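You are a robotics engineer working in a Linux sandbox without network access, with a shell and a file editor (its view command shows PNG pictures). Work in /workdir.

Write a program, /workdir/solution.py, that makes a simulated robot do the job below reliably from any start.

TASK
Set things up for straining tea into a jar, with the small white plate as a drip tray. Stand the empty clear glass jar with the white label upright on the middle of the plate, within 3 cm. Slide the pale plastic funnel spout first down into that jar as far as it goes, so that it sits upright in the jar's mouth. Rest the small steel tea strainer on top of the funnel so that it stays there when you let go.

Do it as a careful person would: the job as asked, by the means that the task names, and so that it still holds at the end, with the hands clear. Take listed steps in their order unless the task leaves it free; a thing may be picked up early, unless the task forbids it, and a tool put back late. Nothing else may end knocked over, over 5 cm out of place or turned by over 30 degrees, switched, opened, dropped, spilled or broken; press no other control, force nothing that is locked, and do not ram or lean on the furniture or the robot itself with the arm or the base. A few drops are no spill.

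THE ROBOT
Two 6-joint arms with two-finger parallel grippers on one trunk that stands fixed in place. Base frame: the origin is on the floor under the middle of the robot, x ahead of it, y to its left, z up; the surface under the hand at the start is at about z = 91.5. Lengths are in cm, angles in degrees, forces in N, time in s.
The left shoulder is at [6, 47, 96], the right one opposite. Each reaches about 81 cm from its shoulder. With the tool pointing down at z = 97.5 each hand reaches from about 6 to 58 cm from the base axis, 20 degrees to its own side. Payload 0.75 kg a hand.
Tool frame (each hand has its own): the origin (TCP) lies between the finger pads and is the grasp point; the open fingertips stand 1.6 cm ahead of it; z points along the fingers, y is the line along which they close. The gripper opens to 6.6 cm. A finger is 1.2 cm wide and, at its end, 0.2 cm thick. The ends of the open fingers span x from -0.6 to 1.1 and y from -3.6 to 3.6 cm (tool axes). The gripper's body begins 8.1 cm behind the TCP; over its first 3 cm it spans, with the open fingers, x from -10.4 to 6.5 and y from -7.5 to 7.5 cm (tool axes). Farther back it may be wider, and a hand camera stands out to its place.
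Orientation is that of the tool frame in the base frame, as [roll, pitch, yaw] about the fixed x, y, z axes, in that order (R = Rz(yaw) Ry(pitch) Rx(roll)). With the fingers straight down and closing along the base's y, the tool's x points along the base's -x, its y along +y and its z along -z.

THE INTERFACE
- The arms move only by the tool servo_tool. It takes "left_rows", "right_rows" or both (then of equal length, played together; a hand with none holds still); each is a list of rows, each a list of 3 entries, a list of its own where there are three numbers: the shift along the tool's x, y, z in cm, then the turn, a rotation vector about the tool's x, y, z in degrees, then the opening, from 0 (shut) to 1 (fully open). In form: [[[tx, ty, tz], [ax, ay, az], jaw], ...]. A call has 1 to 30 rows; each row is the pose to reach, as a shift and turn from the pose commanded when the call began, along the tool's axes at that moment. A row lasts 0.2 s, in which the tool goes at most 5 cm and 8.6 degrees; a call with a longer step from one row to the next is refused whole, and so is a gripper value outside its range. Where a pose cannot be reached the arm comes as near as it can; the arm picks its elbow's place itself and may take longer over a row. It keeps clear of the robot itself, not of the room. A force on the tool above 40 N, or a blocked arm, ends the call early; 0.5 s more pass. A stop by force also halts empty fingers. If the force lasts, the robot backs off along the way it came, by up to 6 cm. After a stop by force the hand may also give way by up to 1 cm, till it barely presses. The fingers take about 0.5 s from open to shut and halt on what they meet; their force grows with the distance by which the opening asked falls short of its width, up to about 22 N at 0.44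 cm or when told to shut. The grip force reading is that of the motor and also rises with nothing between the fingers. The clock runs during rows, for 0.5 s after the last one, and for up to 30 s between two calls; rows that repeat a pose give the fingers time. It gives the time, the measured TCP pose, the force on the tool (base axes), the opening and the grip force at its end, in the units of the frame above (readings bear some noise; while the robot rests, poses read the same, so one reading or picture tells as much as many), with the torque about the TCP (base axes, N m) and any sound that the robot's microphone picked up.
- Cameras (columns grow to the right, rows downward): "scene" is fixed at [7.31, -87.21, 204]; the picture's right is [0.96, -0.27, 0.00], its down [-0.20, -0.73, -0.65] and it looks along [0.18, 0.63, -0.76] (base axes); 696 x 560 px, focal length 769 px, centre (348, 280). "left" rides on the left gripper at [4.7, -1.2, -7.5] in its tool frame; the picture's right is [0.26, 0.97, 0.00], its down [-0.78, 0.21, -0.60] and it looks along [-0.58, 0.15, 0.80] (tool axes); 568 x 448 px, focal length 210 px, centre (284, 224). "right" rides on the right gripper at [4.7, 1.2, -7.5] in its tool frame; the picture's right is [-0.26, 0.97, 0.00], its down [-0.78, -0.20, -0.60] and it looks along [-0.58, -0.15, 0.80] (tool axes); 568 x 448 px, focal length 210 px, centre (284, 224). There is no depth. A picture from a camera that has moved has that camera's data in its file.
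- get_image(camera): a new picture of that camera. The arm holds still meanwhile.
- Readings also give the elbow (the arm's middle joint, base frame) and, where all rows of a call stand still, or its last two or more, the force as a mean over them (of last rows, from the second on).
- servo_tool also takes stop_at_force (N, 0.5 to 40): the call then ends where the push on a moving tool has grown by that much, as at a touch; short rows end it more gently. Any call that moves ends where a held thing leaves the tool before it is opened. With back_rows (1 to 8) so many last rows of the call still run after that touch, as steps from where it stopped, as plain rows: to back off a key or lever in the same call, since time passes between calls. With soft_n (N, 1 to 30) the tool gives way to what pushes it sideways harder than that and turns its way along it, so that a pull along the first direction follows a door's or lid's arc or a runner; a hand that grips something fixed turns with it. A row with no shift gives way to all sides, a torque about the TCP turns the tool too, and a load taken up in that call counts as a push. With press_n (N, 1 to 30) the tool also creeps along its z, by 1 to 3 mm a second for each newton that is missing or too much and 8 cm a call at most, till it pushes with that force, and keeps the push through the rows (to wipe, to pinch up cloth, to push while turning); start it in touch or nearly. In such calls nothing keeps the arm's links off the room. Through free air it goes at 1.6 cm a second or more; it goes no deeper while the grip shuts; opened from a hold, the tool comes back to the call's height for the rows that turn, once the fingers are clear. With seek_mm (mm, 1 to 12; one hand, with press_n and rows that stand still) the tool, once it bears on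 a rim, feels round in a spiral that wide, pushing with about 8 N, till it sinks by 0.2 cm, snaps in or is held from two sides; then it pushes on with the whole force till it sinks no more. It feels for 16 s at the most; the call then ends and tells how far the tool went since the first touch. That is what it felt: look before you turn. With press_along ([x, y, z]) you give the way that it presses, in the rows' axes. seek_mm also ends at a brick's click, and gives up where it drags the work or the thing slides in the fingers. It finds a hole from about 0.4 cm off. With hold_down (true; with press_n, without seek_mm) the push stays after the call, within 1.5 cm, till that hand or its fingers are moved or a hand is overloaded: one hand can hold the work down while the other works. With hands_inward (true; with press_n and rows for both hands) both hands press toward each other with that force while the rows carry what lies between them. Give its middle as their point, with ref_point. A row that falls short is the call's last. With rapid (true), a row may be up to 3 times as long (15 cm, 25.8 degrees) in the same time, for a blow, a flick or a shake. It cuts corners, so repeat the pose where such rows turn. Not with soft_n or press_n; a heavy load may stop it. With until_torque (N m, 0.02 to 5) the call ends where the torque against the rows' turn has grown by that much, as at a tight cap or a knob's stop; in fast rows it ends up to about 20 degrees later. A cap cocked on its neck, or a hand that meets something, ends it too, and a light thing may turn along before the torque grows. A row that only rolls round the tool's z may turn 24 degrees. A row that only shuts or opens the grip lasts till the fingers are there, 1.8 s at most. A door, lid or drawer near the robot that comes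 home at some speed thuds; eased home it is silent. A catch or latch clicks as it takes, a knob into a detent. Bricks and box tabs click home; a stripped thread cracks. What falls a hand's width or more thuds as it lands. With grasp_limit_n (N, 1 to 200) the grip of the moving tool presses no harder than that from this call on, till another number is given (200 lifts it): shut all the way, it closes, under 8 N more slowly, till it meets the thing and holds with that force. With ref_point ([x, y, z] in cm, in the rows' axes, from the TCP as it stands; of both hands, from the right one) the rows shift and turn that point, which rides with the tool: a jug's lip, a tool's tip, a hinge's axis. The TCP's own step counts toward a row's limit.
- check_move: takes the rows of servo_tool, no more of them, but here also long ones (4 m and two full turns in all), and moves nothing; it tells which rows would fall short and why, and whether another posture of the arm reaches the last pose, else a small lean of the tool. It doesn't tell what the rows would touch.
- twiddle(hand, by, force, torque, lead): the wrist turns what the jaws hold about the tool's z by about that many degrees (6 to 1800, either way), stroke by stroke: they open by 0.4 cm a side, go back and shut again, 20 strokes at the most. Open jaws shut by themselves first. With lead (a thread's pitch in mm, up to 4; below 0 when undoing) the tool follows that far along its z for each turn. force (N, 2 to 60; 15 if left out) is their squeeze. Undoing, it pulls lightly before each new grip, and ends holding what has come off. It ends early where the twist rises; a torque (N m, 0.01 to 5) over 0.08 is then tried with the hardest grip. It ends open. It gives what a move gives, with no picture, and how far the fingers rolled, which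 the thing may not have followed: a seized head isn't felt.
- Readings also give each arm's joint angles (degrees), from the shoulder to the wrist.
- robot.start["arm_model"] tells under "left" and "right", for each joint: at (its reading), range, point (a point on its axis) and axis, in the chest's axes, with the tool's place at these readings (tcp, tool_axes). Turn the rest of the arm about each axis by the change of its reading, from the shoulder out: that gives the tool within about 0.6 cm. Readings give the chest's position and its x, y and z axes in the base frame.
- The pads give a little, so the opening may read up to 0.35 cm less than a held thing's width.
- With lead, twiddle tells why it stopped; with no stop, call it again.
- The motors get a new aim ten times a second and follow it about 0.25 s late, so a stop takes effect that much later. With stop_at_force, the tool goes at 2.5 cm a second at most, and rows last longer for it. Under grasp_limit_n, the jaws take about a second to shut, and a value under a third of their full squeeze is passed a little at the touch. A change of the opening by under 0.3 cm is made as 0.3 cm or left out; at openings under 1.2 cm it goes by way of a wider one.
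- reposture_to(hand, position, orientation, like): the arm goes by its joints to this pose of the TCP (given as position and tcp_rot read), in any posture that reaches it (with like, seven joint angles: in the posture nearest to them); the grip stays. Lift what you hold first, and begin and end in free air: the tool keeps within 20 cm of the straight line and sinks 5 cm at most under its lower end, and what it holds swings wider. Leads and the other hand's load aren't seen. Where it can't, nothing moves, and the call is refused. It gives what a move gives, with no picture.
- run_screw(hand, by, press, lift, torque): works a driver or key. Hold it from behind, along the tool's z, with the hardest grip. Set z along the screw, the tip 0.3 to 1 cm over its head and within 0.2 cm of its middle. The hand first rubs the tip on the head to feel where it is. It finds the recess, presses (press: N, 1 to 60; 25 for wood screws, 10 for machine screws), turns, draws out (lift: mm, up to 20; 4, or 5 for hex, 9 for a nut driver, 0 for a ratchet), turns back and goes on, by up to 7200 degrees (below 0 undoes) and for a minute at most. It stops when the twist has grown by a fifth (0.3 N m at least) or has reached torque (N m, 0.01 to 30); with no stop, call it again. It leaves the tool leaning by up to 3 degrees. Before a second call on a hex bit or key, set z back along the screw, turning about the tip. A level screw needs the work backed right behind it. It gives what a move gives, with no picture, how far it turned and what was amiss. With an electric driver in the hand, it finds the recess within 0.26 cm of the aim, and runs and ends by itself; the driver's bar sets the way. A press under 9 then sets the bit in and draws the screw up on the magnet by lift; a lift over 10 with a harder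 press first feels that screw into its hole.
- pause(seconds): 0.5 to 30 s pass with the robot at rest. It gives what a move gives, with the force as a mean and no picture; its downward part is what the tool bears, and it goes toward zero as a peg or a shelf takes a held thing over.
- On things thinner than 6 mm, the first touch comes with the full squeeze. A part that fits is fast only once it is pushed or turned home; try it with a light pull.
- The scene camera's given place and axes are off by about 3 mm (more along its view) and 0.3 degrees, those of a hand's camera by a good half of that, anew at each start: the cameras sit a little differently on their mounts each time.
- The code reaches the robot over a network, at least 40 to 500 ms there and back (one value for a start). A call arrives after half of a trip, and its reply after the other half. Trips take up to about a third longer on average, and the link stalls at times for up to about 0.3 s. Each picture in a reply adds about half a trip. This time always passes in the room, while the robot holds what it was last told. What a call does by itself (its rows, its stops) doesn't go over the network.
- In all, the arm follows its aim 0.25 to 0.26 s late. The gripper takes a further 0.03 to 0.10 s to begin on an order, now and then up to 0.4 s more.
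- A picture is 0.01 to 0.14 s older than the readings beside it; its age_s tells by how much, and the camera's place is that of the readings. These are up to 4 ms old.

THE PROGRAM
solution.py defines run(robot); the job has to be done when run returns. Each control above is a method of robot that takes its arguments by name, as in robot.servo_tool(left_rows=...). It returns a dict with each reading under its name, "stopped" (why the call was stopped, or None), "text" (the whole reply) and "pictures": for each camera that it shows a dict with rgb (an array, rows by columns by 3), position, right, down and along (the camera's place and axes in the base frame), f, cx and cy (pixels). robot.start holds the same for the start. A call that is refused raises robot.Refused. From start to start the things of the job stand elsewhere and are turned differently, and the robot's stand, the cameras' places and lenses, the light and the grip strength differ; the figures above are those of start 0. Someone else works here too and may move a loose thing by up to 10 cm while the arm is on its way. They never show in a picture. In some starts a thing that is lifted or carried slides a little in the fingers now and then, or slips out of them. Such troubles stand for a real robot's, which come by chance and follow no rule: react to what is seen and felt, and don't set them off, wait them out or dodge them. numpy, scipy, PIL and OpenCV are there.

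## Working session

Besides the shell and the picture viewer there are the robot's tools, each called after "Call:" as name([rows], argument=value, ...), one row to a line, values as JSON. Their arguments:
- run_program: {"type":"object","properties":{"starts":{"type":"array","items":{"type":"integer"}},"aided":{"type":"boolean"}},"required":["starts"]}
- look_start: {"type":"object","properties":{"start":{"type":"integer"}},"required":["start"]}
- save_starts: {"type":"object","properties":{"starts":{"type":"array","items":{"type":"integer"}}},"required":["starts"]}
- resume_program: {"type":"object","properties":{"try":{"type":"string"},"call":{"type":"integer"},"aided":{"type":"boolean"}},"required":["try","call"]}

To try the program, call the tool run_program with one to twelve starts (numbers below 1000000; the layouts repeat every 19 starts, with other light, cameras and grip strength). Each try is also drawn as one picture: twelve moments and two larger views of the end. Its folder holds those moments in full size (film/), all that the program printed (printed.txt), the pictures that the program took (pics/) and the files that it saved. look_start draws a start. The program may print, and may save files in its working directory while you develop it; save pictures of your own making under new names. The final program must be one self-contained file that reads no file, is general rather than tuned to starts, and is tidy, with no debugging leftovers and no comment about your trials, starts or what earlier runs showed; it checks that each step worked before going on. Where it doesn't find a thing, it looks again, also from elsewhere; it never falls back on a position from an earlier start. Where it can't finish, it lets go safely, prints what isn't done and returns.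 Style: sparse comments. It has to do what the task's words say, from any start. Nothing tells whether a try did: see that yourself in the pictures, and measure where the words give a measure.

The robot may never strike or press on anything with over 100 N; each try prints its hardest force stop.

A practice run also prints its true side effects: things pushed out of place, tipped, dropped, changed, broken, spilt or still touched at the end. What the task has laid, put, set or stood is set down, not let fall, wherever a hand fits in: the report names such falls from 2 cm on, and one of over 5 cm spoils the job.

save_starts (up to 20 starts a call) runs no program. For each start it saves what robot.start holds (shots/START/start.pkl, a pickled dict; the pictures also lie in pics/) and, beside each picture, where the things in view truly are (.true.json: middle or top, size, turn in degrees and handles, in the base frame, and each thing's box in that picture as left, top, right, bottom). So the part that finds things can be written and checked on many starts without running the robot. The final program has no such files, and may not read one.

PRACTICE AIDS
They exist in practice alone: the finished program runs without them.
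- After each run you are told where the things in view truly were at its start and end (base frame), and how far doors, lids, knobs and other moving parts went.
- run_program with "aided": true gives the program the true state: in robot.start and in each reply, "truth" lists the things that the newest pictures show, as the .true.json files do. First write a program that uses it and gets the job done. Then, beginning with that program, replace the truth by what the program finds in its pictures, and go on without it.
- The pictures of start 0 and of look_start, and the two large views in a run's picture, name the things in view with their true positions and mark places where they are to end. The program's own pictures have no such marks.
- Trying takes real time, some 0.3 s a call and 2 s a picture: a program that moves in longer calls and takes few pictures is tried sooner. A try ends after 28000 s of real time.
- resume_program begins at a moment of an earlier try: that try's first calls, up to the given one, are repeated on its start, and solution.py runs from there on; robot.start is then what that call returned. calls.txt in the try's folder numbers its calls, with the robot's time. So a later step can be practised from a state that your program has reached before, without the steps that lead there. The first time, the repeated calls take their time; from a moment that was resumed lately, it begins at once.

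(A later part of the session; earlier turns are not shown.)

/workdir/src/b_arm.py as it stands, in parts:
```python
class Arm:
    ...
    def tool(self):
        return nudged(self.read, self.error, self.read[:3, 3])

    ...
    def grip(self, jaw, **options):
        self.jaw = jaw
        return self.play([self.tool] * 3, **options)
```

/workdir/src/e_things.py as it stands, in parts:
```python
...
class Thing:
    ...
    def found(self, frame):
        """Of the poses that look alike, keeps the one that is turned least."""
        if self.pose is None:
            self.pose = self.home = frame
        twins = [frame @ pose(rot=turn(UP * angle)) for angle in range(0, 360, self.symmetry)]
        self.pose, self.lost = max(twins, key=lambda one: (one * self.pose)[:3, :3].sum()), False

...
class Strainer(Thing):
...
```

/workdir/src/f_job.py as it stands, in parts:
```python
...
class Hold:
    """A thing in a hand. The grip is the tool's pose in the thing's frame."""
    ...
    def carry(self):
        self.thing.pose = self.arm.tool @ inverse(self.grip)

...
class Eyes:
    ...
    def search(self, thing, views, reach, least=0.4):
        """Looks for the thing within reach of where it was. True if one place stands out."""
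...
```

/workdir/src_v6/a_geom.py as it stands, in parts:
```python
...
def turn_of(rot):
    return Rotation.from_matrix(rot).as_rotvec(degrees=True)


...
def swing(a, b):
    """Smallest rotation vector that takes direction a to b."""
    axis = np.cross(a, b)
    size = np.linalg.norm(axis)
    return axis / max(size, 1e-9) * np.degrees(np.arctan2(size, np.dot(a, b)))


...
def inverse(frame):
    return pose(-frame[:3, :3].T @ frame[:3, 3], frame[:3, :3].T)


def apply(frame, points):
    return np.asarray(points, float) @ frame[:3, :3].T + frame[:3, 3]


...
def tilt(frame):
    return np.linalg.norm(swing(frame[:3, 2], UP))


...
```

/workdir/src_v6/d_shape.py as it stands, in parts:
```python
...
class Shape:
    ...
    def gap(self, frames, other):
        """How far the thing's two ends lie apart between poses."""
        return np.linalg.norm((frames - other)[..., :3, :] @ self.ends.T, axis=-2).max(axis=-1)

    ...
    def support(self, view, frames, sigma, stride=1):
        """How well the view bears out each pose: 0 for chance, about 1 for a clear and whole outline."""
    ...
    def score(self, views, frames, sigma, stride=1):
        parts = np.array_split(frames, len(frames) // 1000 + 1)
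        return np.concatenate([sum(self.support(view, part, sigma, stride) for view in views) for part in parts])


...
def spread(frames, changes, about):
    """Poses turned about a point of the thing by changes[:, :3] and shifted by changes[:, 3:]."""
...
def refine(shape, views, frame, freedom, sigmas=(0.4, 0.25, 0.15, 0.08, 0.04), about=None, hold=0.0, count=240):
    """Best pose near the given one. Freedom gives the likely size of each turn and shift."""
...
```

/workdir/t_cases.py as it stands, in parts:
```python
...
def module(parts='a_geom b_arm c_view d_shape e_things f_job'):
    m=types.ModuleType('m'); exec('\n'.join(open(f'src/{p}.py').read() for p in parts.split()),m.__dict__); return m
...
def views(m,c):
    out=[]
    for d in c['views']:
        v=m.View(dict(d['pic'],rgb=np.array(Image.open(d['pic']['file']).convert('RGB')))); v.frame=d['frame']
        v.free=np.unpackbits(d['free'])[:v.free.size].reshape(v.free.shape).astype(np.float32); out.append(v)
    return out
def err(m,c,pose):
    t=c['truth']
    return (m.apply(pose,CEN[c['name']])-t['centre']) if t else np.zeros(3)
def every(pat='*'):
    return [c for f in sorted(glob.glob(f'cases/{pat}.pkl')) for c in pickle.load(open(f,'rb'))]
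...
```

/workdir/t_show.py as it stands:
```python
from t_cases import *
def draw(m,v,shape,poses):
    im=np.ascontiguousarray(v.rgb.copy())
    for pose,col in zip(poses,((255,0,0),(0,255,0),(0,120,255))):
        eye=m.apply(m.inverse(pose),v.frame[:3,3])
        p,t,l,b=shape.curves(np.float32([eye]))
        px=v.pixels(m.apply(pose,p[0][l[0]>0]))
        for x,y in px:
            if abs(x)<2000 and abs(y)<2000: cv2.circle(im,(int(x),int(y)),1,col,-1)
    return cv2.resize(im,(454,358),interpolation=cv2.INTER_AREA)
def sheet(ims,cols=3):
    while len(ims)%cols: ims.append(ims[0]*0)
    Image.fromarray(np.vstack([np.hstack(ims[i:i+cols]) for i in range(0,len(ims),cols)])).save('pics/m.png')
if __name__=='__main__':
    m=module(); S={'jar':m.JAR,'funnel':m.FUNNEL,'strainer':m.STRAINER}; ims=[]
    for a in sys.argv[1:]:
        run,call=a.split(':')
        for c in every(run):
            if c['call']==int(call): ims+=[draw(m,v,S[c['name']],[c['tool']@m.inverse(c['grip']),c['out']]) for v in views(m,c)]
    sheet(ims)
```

View /workdir/pics/m.png

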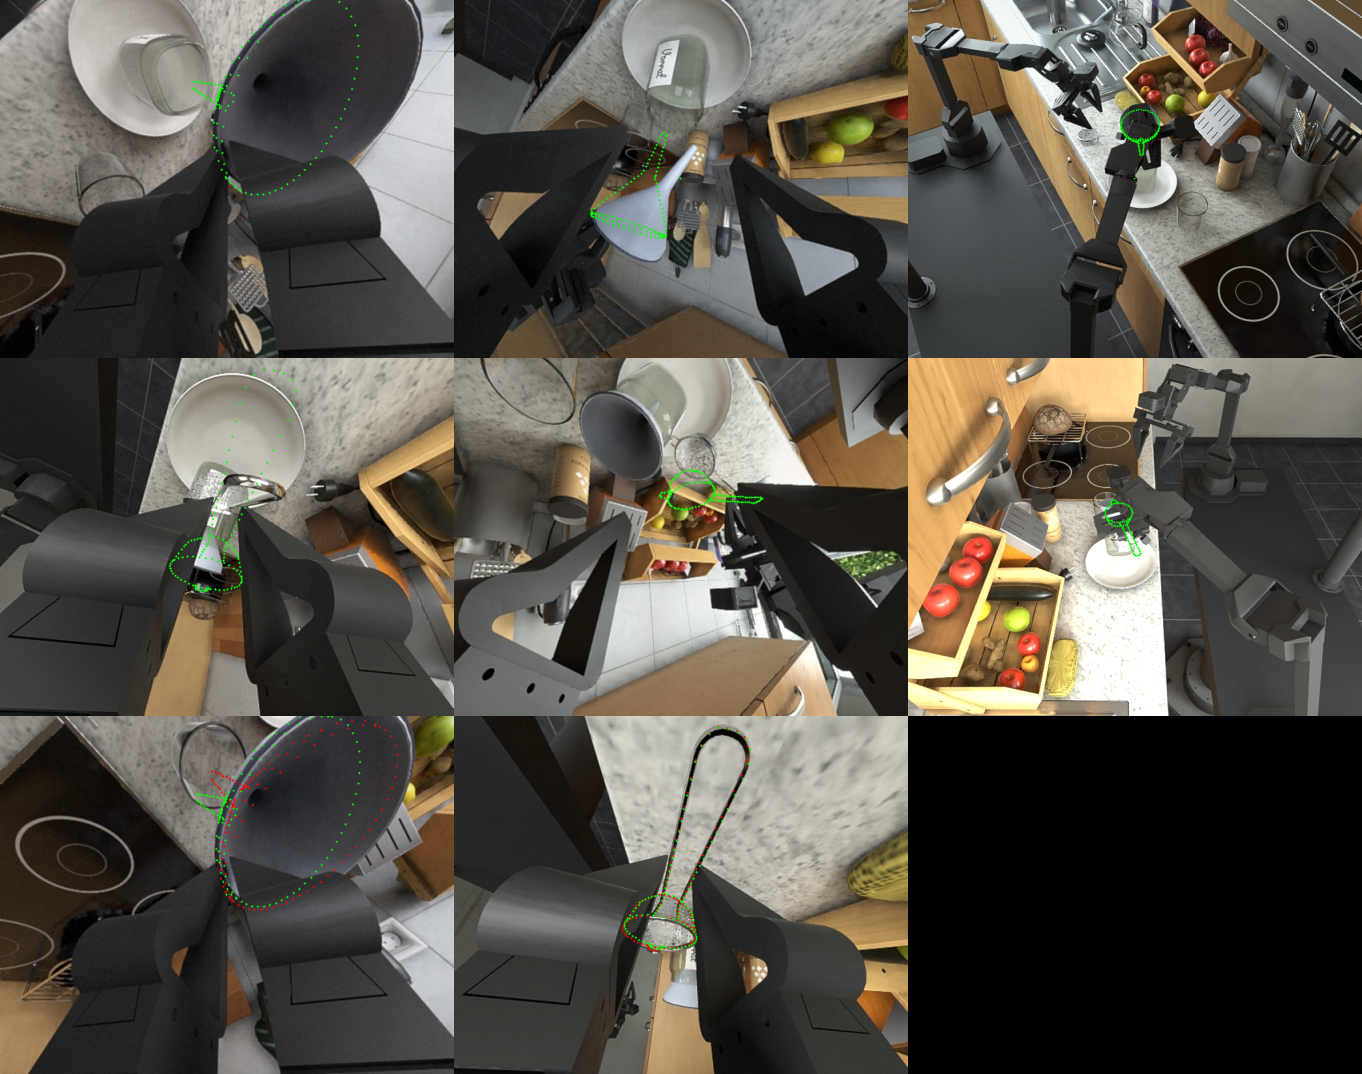

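```bash
cd /workdir && cat > t_wide.py <<'EOF'
from t_show import *
import time
m=module(); S={'jar':m.JAR,'funnel':m.FUNNEL,'strainer':m.STRAINER}; ims=[]
for a in ('045_start17:67','045_start17:71','045_start17:73','045_start28:101','045_start28:103'):
    run,call=a.split(':'); c=[c for c in every(run) if c['call']==int(call)][0]
    V=views(m,c); sh=S[c['name']]; prior=c['tool']@m.inverse(c['grip']); about=c['grip'][:3,3]; rng=np.random.default_rng(1)
    n=30000; t0=time.time()
    ch=np.c_[rng.uniform(-180,180,(n,1))*c['tool'][:3,1]*rng.choice([.15,1],(n,1))+rng.normal(0,7,(n,3)),rng.normal(0,.6,(n,3))]
    T=m.spread(prior,ch,about); sc=sh.score(V,T,.2,2); T=T[np.argsort(-sc)]; found=[]
    while len(found)<8:
        found.append(m.refine(sh,V,T[0],(5,5,5,.4,.4,.4),about=about,sigmas=(.2,.1,.05),count=150)); T=T[sh.gap(T,T[0])>1.2]
    print(a,'truth tilt',c['truth']['tilt'],round(time.time()-t0))
    for f,s in sorted(found,key=lambda x:-x[1])[:4]:
        rel=c['tool'][:3,:3].T
        print('   %.2f'%s,np.array([sh.support(v,f[None],.1)[0] for v in V]),'err',err(m,c,f),'turn',rel@m.turn_of(f[:3,:3]@prior[:3,:3].T),'shift',rel@(m.apply(f,about)-m.apply(prior,about)))
    best=max(found,key=lambda x:x[1])[0]
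    ims+=[draw(m,v,sh,[prior,best]) for v in V[:2]]
sheet(ims[:1]+ims[2:])
EOF
OMP_NUM_THREADS=1 python3 t_wide.py
```

```text
045_start17:67 truth tilt 6 3
   0.52 [0.52] err [-7.03 -3.65 11.86] turn [  1.73 131.75  -2.39] shift [ 0.5  -0.02 -0.68]
   0.49 [0.49] err [-6.9  -3.67 11.69] turn [  4.74 131.14  -2.36] shift [ 0.29 -0.03 -0.55]
   0.44 [0.44] err [-1.78  1.59 -0.95] turn [-16.09  12.67  -3.46] shift [0.51 0.2  2.22]
   0.42 [0.42] err [-2.33  1.22  0.2 ] turn [-10.13  10.12   7.83] shift [1.4  0.12 0.36]
045_start17:71 truth tilt 29 2
   0.44 [0.44] err [-7.37 -8.    9.6 ] turn [  2.54 139.09  11.17] shift [ 0.6  -0.29 -0.32]
   0.33 [0.33] err [-2.69  0.24  1.07] turn [-23.88  21.94  -2.53] shift [0.05 0.03 0.26]
   0.32 [0.32] err [-1.89  0.8  -0.31] turn [-19.66  18.66   2.42] shift [ 0.34 -0.11  1.43]
   0.31 [0.31] err [-0.93 -0.64 -1.26] turn [-7.75 10.07 -0.84] shift [-0.04 -0.14  0.64]
045_start17:73 truth tilt 30 5
   1.06 [0.14 0.67 0.25] err [0.25 0.67 0.24] turn [-23.27   2.38   1.34] shift [0.23 0.4  1.27]
   1.04 [0.18 0.63 0.24] err [0.24 0.65 0.25] turn [-22.65   0.72   7.1 ] shift [0.65 0.27 1.19]
   1.00 [-0.02  0.74  0.28] err [0.35 0.66 0.26] turn [-21.27   0.84   6.85] shift [0.52 0.46 1.14]
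   0.54 [0.07 0.33 0.14] err [ 3.43 -3.8   0.1 ] turn [  2.62 -33.54  -8.61] shift [ 0.21  0.51 -0.59]
045_start28:101 truth tilt 52 2
   0.29 [0.29] err [ 0.11  2.05 -1.58] turn [ -0.36  57.55 -11.69] shift [1.75 0.76 2.26]
   0.20 [0.2] err [-2.14  3.17  4.77] turn [ -17.39 -144.73  -14.9 ] shift [-0.89 -0.93  1.59]
   0.17 [0.17] err [-2.3   3.38  5.56] turn [  15.6  -128.24   27.85] shift [-0.26 -0.72  1.04]
   0.17 [0.17] err [-2.43  3.78  5.84] turn [  15.66 -128.64   28.28] shift [ 0.   -0.73  0.62]
045_start28:103 truth tilt 52 4
   0.30 [ 0.11  0.21 -0.02] err [-0.44 -0.64  0.46] turn [ 1.41 44.71 -8.16] shift [-0.51 -0.62  1.37]
   0.23 [0.02 0.18 0.03] err [-0.23 -0.18  0.01] turn [ 6.51 42.55 -5.46] shift [0.12 0.04 1.67]
   0.20 [-0.    0.17  0.03] err [-0.24 -0.2   0.04] turn [ 6.43 42.65 -6.12] shift [ 0.09 -0.    1.65]
   0.16 [0.12 0.04 0.  ] err [-2.72  4.23  6.4 ] turn [  -5.75 -130.97    3.49] shift [ 0.33 -1.1  -0.13]
```

View /workdir/pics/m.png

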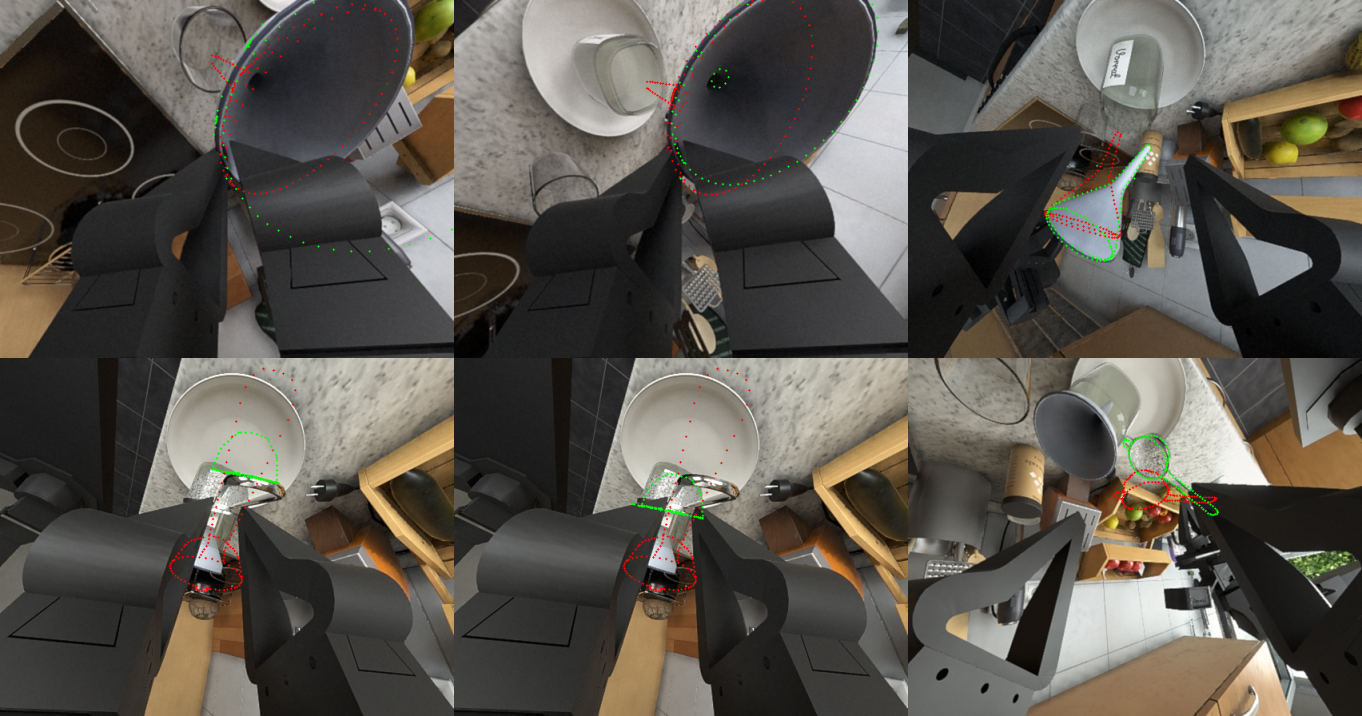

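```bash
cd /workdir && cat > t_inhand.py <<'EOF'
from t_cases import *
import time,re
m=module(); TH={'jar':m.Jar,'funnel':m.Funnel,'strainer':m.Strainer}
def offset(run):
    d=[np.array(re.search(r'\| d \[(.*?)\]',l).group(1).split(),float) for l in open(run+'/log.txt') if 'follow True' in l and ' plate ' in l and '| d' in l]
    return np.median(d,axis=0)*[1,1,0]
class A: pass
def hold(c,grip):
    h=m.Hold.__new__(m.Hold); h.arm=A(); h.arm.tool=c['tool']; h.thing=TH[c['name']](); h.grip=grip; h.carry(); return h
def new(h,views,n=6000,top=3):
    h.carry(); thing,about,rng=h.thing,h.grip[:3,3],np.random.default_rng(0)
    frame,score=m.refine(thing.shape,views,thing.pose,(4,4,4,.5,.5,.4),about=about,hold=0.004)
    swings=rng.uniform(-1,1,(n,1))*rng.choice([20,70,180],(n,1))*h.arm.tool[:3,1]
    changes=np.c_[swings,rng.uniform(0,1.5,(n,1))*-m.UP]+rng.normal(size=(n,6))*[7,7,7,.4,.4,.4]
    tries=m.spread(thing.pose,changes,about)
    tries=tries[np.argsort(-thing.shape.score(views,tries,.25,2))]; found=[]
    while len(found)<top:
        found.append(m.refine(thing.shape,views,tries[0],(5,5,5,.4,.4,.4),(.2,.1,.05),about,.004,150)); tries=tries[thing.shape.gap(tries,tries[0])>1.5]
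    swung,better=max(found,key=lambda x:x[1])
    return frame,score,swung,better
def pairs(pat='*'):
    C=every(pat)
    return [(a,b) for a,b in zip(C,C[1:]) if len(b['views'])>1]
def tl(c,f):
    return m.tilt(f) if c['name']!='strainer' else np.linalg.norm(m.swing(f[2,:3],m.Strainer.rests[0][0][2,:3]))
if __name__=='__main__':
    rows=[]
    for a,c in pairs():
        V=views(m,c); o=offset(c['run']); t0=time.time()
        f,s,g,b=new(hold(c,a['grip']),V); dt=time.time()-t0
        e=[np.linalg.norm(err(m,c,x)-o) for x in (c['out'],f,g)]; t=[tl(c,x)-c['truth']['tilt'] for x in (c['out'],f,g)]
        rows.append((c['name'],*e,*np.abs(t),s,b,dt))
        if max(e[1:])>0.8 or b>s+.08 or s<.25: print(c['run'][5:],c['call'],c['name'],len(V),'err',np.array(e),'tilt',np.round(t),'s %.2f wide %.2f'%(s,b),flush=True)
    for n in TH:
        r=np.array([x[1:] for x in rows if x[0]==n]); print(n,len(r),'median',np.median(r,axis=0),'p90',np.percentile(r,90,axis=0),'min score',np.sort(r[:,6])[:4])
EOF
OMP_NUM_THREADS=1 timeout 570 python3 t_inhand.py
```

```text
033_start42 138 strainer 3 err [0.74 0.82 0.85] tilt [-3. -3. -4.] s 0.47 wide 0.45
033_start43 110 strainer 3 err [0.19 0.21 0.81] tilt [ 0. -0. -5.] s 0.44 wide 0.46
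033_start46 119 strainer 3 err [0.34 0.3  0.88] tilt [-1. -1. -4.] s 0.35 wide 0.41
033_start47 118 strainer 3 err [0.32 0.32 0.88] tilt [ 1.  1. -4.] s 0.41 wide 0.36
045_start17 79 funnel 3 err [3.68 3.89 0.27] tilt [-27. -26.   1.] s 0.07 wide 1.03
045_start28 103 strainer 3 err [3.71 4.68 0.25] tilt [-42. -43.  -0.] s -0.09 wide 0.26
jar 14 median [0.23 0.24 0.21 0.46 0.36 0.45 0.55 0.5  2.  ] p90 [0.38 0.38 0.48 1.54 1.54 1.97 0.76 0.73 2.15] min score [0.38 0.39 0.41 0.43]
funnel 29 median [0.25 0.25 0.23 0.44 0.47 0.34 1.58 1.57 2.76] p90 [0.44 0.4  0.38 1.87 1.16 0.91 1.9  1.9  3.2 ] min score [0.07 1.05 1.09 1.14]
strainer 28 median [0.28 0.27 0.27 0.92 0.93 0.74 0.46 0.46 1.86] p90 [0.47 0.43 0.82 2.66 2.11 4.21 0.59 0.59 2.16] min score [-0.09  0.31  0.33  0.33]
```

```bash
cd /workdir; ls; cat mk.sh; wc -l src/*.py; cat src/e_things.py
```

```text
__pycache__
build.py
cases
crops.py
dev.py
fdata.pkl
final_v1.py
final_v2.py
final_v3.py
final_v4.py
mk.sh
mont.py
pics
pnp.py
runs
shots
solution.py
src
src_v1
src_v2
src_v3
src_v4
src_v5
src_v6
start0
summ.py
t_a.py
t_b.py
t_b2.py
t_basket.py
t_calls.py
t_carry.py
t_cases.py
t_fd.py
t_fdata.py
t_fe.py
t_fe2.py
t_fe3.py
t_fe4.py
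t_feas.py
t_feas2.py
t_feas3.py
t_few.py
t_find.py
t_fit.py
t_fric.py
t_fz.py
t_gap.py
t_gripf.py
t_inhand.py
t_level.py
t_mask.py
t_mem.py
t_own.py
t_par.py
t_pic.py
t_plan.py
t_plate.py
t_reg.py
t_rep.py
t_replay.py
t_rim.py
t_ring.py
t_sag.py
t_search.py
t_search2.py
t_shape.py
t_shape2.py
t_show.py
t_slip.py
t_sum.py
t_tr.py
t_track.py
t_wide.py
#!/bin/bash
# mk.sh dev|drop|final
cd /workdir
P="a_geom b_arm c_view d_shape e_things f_job"
case $1 in final) ;; dev) P="$P x_rec x_log";; drop) P="$P x_rec x_log x_drop";; esac
python3 build.py $P
python3 -c "import solution"; wc -l solution.py
   86 src/a_geom.py
  147 src/b_arm.py
  151 src/c_view.py
  165 src/d_shape.py
  177 src/e_things.py
  473 src/f_job.py
  139 src/x_aided.py
  173 src/x_aided2.py
   31 src/x_collect.py
   27 src/x_drop.py
   33 src/x_head.py
   28 src/x_jt.py
   58 src/x_log.py
   15 src/x_probe.py
   29 src/x_rec.py
   10 src/x_resume.py
 1742 total


PLATE_FLOOR, JAR_HEIGHT, FUNNEL_SEAT, STRAINER_PITCH = 0.6, 11.4, 3.4, -14.5


class Thing:
    """One of the job's things, with its pose as last seen.

    Drums (x, low z, high z, radius) enclose it. Rests are the ways it can lie on the counter, the usual one first,
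    each with the headings that look different. Grips give a cost and the tool's pose in the thing's frame.
    Ways give a cost and the poses that lead to its place on the top of another thing.
    """

    symmetry, doubt = 3, (0, 0, 0, 0.35, 0.35, 0.1)

    def __init__(self):
        self.pose, self.home, self.lost, self.laid = None, None, False, 0

    @property
    def askew(self):
        """Degrees by which it leans from its usual rest."""
        return 0 if self.pose is None else np.linalg.norm(swing(self.pose[2, :3], self.rests[0][0][2, :3]))

    @property
    def upset(self):
        return self.lost or self.askew > 6

    @property
    def freedom(self):
        return np.maximum(self.doubt, (2, 2, 2, 0, 0, 0.25)) if self.askew > 6 else np.array(self.doubt)

    def found(self, frame):
        """Of the poses that look alike, keeps the one that is turned least."""
        if self.pose is None:
            self.pose = self.home = frame
        twins = [frame @ pose(rot=turn(UP * angle)) for angle in range(0, 360, self.symmetry)]
        self.pose, self.lost = max(twins, key=lambda one: (one * self.pose)[:3, :3].sum()), False

    def way_out(self, grip):
        """In the tool's axes: towards the thing's top, in the plane of the fingers."""
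        return unit(grip[2, :3] * [1, 0, 1])

    def over(self, grip, by):
        return self.pose @ grip @ pose(by * self.way_out(grip))

    def room(self, balls):
        local = apply(inverse(self.pose), balls[:, :3])
        x, low, high, radius = np.array(self.drums, float).T[:, :, None]
        out = np.array([np.hypot(local[:, 0] - x, local[:, 1]) - radius, np.maximum(low - local[:, 2], local[:, 2] - high)])
        return (np.linalg.norm(np.maximum(out, 0), axis=0) + np.minimum(out.max(axis=0), 0) - balls[:, 3]).min()

    def balls(self, frame):
        points = apply(frame, self.shape.rings[::2, :3])
        return np.c_[points, np.zeros(len(points))]

    def lowest(self, frame):
        return self.balls(frame)[:, 2].min()


class Plate(Thing):
    name, shape, drums = "plate", PLATE, [(0, 0, 2, 10)]
    rests = [(pose(UP * COUNTER), [0])]

    @property
    def top(self):
        return apply(self.pose, PLATE_FLOOR * UP)


class Tumbler(Thing):
    drums = [(0, 0, 9.2, 4)]


class Jar(Thing):
    name, shape, drums = "jar", JAR, [(0, 0, JAR_HEIGHT, 4.7)]
    rests = [(pose(UP * COUNTER), (0, 30, 60)), (pose(UP * (COUNTER + 4.15), turn([0, 90, 0])), range(0, 360, 20))]
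    symmetry, doubt = 90, (0, 0, 10, 0.35, 0.35, 0.15)
    jaw, widths = 0.42, (0.15, 1.2)

    @property
    def top(self):
        return apply(self.pose, JAR_HEIGHT * UP)

    def lift(self, top):
        return 4.8 + self.askew / 14

    def grips(self):
        """The neck's wall between the fingers, which point outward as the shoulder below it does."""
        for wall, side, lean in product(range(0, 360, 90), (90, -90), (10, 20, 30, 40, 48, 56)):
            height = np.interp(lean, (20, 48), (10.65, 11.05))
            place = 3.4 * heading(wall) + height * UP - 0.3 * np.sin(np.radians(lean)) * heading(wall + side)
            yield 0.03 * lean + 0.4 * (side < 0), pose(place, turn(15 * heading(wall - 90)) @ tool_rot(wall + side, lean))

    def ways(self, top, arm):
        """It may touch down a little short and aslant, which needs less reach."""
        away = bearing(top - arm.shoulder)
        for yaw, ease in product(range(0, 360, 10), (0, 1)):
            rot = turn(heading(away - 90) * 4 * ease) @ turn(UP * yaw)
            yield 1.6 * ease, [pose(top + UP * z - 0.5 * ease * heading(away), rot) for z in (4, -0.3)]


class Funnel(Thing):
    name, shape, drums = "funnel", FUNNEL, [(0, -3, 0, 4.8), (0, -6, -3, 3), (0, -13.6, -6, 1.2)]
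    rests = [(pose(UP * (COUNTER + 14.8)), [0]), (pose(UP * (COUNTER + 4.55), turn([0, 71.6, 0])), range(0, 360, 20))]
    doubt, jaw, widths = (2, 2, 0, 0.35, 0.35, 0.15), 0.5, (0.12, 1.3)

    @property
    def top(self):
        """The middle of the rim, if it stood upright where it is seated."""
        return apply(self.pose, -FUNNEL_SEAT * UP) + FUNNEL_SEAT * UP

    def dips_into(self, mouth):
        tip = apply(self.pose, -13.6 * UP) - mouth
        return self.askew < 35 and tip[2] < -3 and np.linalg.norm(tip[:2]) < 4.2

    def lift(self, top):
        return 2 if self.dips_into(top) else 10

    def grips(self):
        """The rim between the fingers, which point inward as the cone does."""
        for towards, side, lean in product(range(0, 360, 20), (-90, 90), (10, 20, 30) if self.askew < 30 else range(-45, 50, 15)):
            rot = tool_rot(towards, 20, side) @ turn([0, -lean, 0])
            yield 0.05 * abs(lean) + 0.1 * (side > 0), pose(-4.55 * heading(towards) - 0.45 * UP, rot)

    def ways(self, top, arm):
        """The spout may enter aslant, which needs less reach."""
        axis = heading(bearing(top - arm.shoulder) - 90)
        if self.dips_into(top):
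            choices = [(0.4 * slant, ((slant + 2, 5.4), (slant, FUNNEL_SEAT))) for slant in (0, 3, 6, 9)]
        else:
            choices = [(0.02 * slant, ((slant, 15.4), (slant * 0.7, 10), (0, 5.6), (0, FUNNEL_SEAT))) for slant in (0, 10, 20, 30)]
        for yaw, (cost, stages) in product(range(0, 360, 15), choices):
            yield cost, [pose(top, turn(axis * angle)) @ pose(UP * z, turn(UP * yaw)) for angle, z in stages]


class Strainer(Thing):
    name, shape = "strainer", STRAINER
    drums = [(0, -3.6, 0.2, 3.5)] + [(x, -0.3, 0.2, 1.5) for x in (4, -5, -7.5, -10, -12.8)]
    rests = [(pose(UP * (COUNTER + z), turn(angles)), range(0, 360, 45))
             for z, angles in ((3.7, [0, STRAINER_PITCH, 0]), (0.1, [180, 0, 0]))]
    symmetry, doubt = 360, (0, 0, 3, 0.35, 0.35, 0.1)
    jaw, widths = 0.7, (1.0, 2.2)

    def lift(self, top):
        return 4

    def grips(self):
        """Across the handle, clear of the funnel's rim. Upside down it lies flat, and only the very fingertips get at it."""
        for lean in (10, 20, 30, 40, 50):
            if self.askew < 90:
                yield 0.02 * lean, pose([-8, 0, 0.6], tool_rot(0, lean + STRAINER_PITCH))
            else:
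                yield 0.04 * abs(lean - 40), backed(pose([-7, 0, 0], tool_rot(0, 180 - lean, 180)), 1.5)

    def way_out(self, grip):
        return -UP

    def ways(self, top, arm):
        """The basket well forward in the funnel, so that the handle does not tip it, and the hook down first."""
        for yaw, slant in product(range(0, 360, 10), (0, 10, 20)):
            stages = ((0.2, 5.2, 4 - slant), (0.4, 1.6, 4 - slant / 4), (0.65, -0.15, 4))
            yield 0.02 * slant, [pose(top + UP * z + forward * heading(yaw), turn(UP * yaw) @ turn([0, pitch, 0]))
                                 for forward, z, pitch in stages]

    def ways_down(self, grip, spots):
        """The tool's poses that lay it right way up. If it has swung in the fingers, the counter turns it back."""
        lean = np.degrees(np.arctan2(grip[0, 2], -grip[2, 2]))
        excess = max(wrap(lean - 100) + 100 - STRAINER_PITCH - 30, 0)
        droop = min(max(excess / 2, excess - 35), 85)
        hinge = apply(grip, 0.5 * UP)
        for spot, turned in product(spots, (0, 20, -20, 180, 160, 200)):
            yaw = bearing(spot[:3, 0]) + turned
            hook, tools = apply(spot, [-4.7, 0, 0]) + 9.3 * heading(yaw), []
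            for done in np.linspace(0, 1, 8):
                frame = pose(hook, turn(UP * yaw) @ turn([0, STRAINER_PITCH + droop * (1 - done), 0])) @ pose([-4.75, 0, 0])
                frame = shifted(frame, UP * (COUNTER - self.lowest(frame)))
                tools.append(frame @ pose(hinge, turn([0, excess * done, 0])) @ pose(-hinge) @ grip)
            yield frame, tools
```

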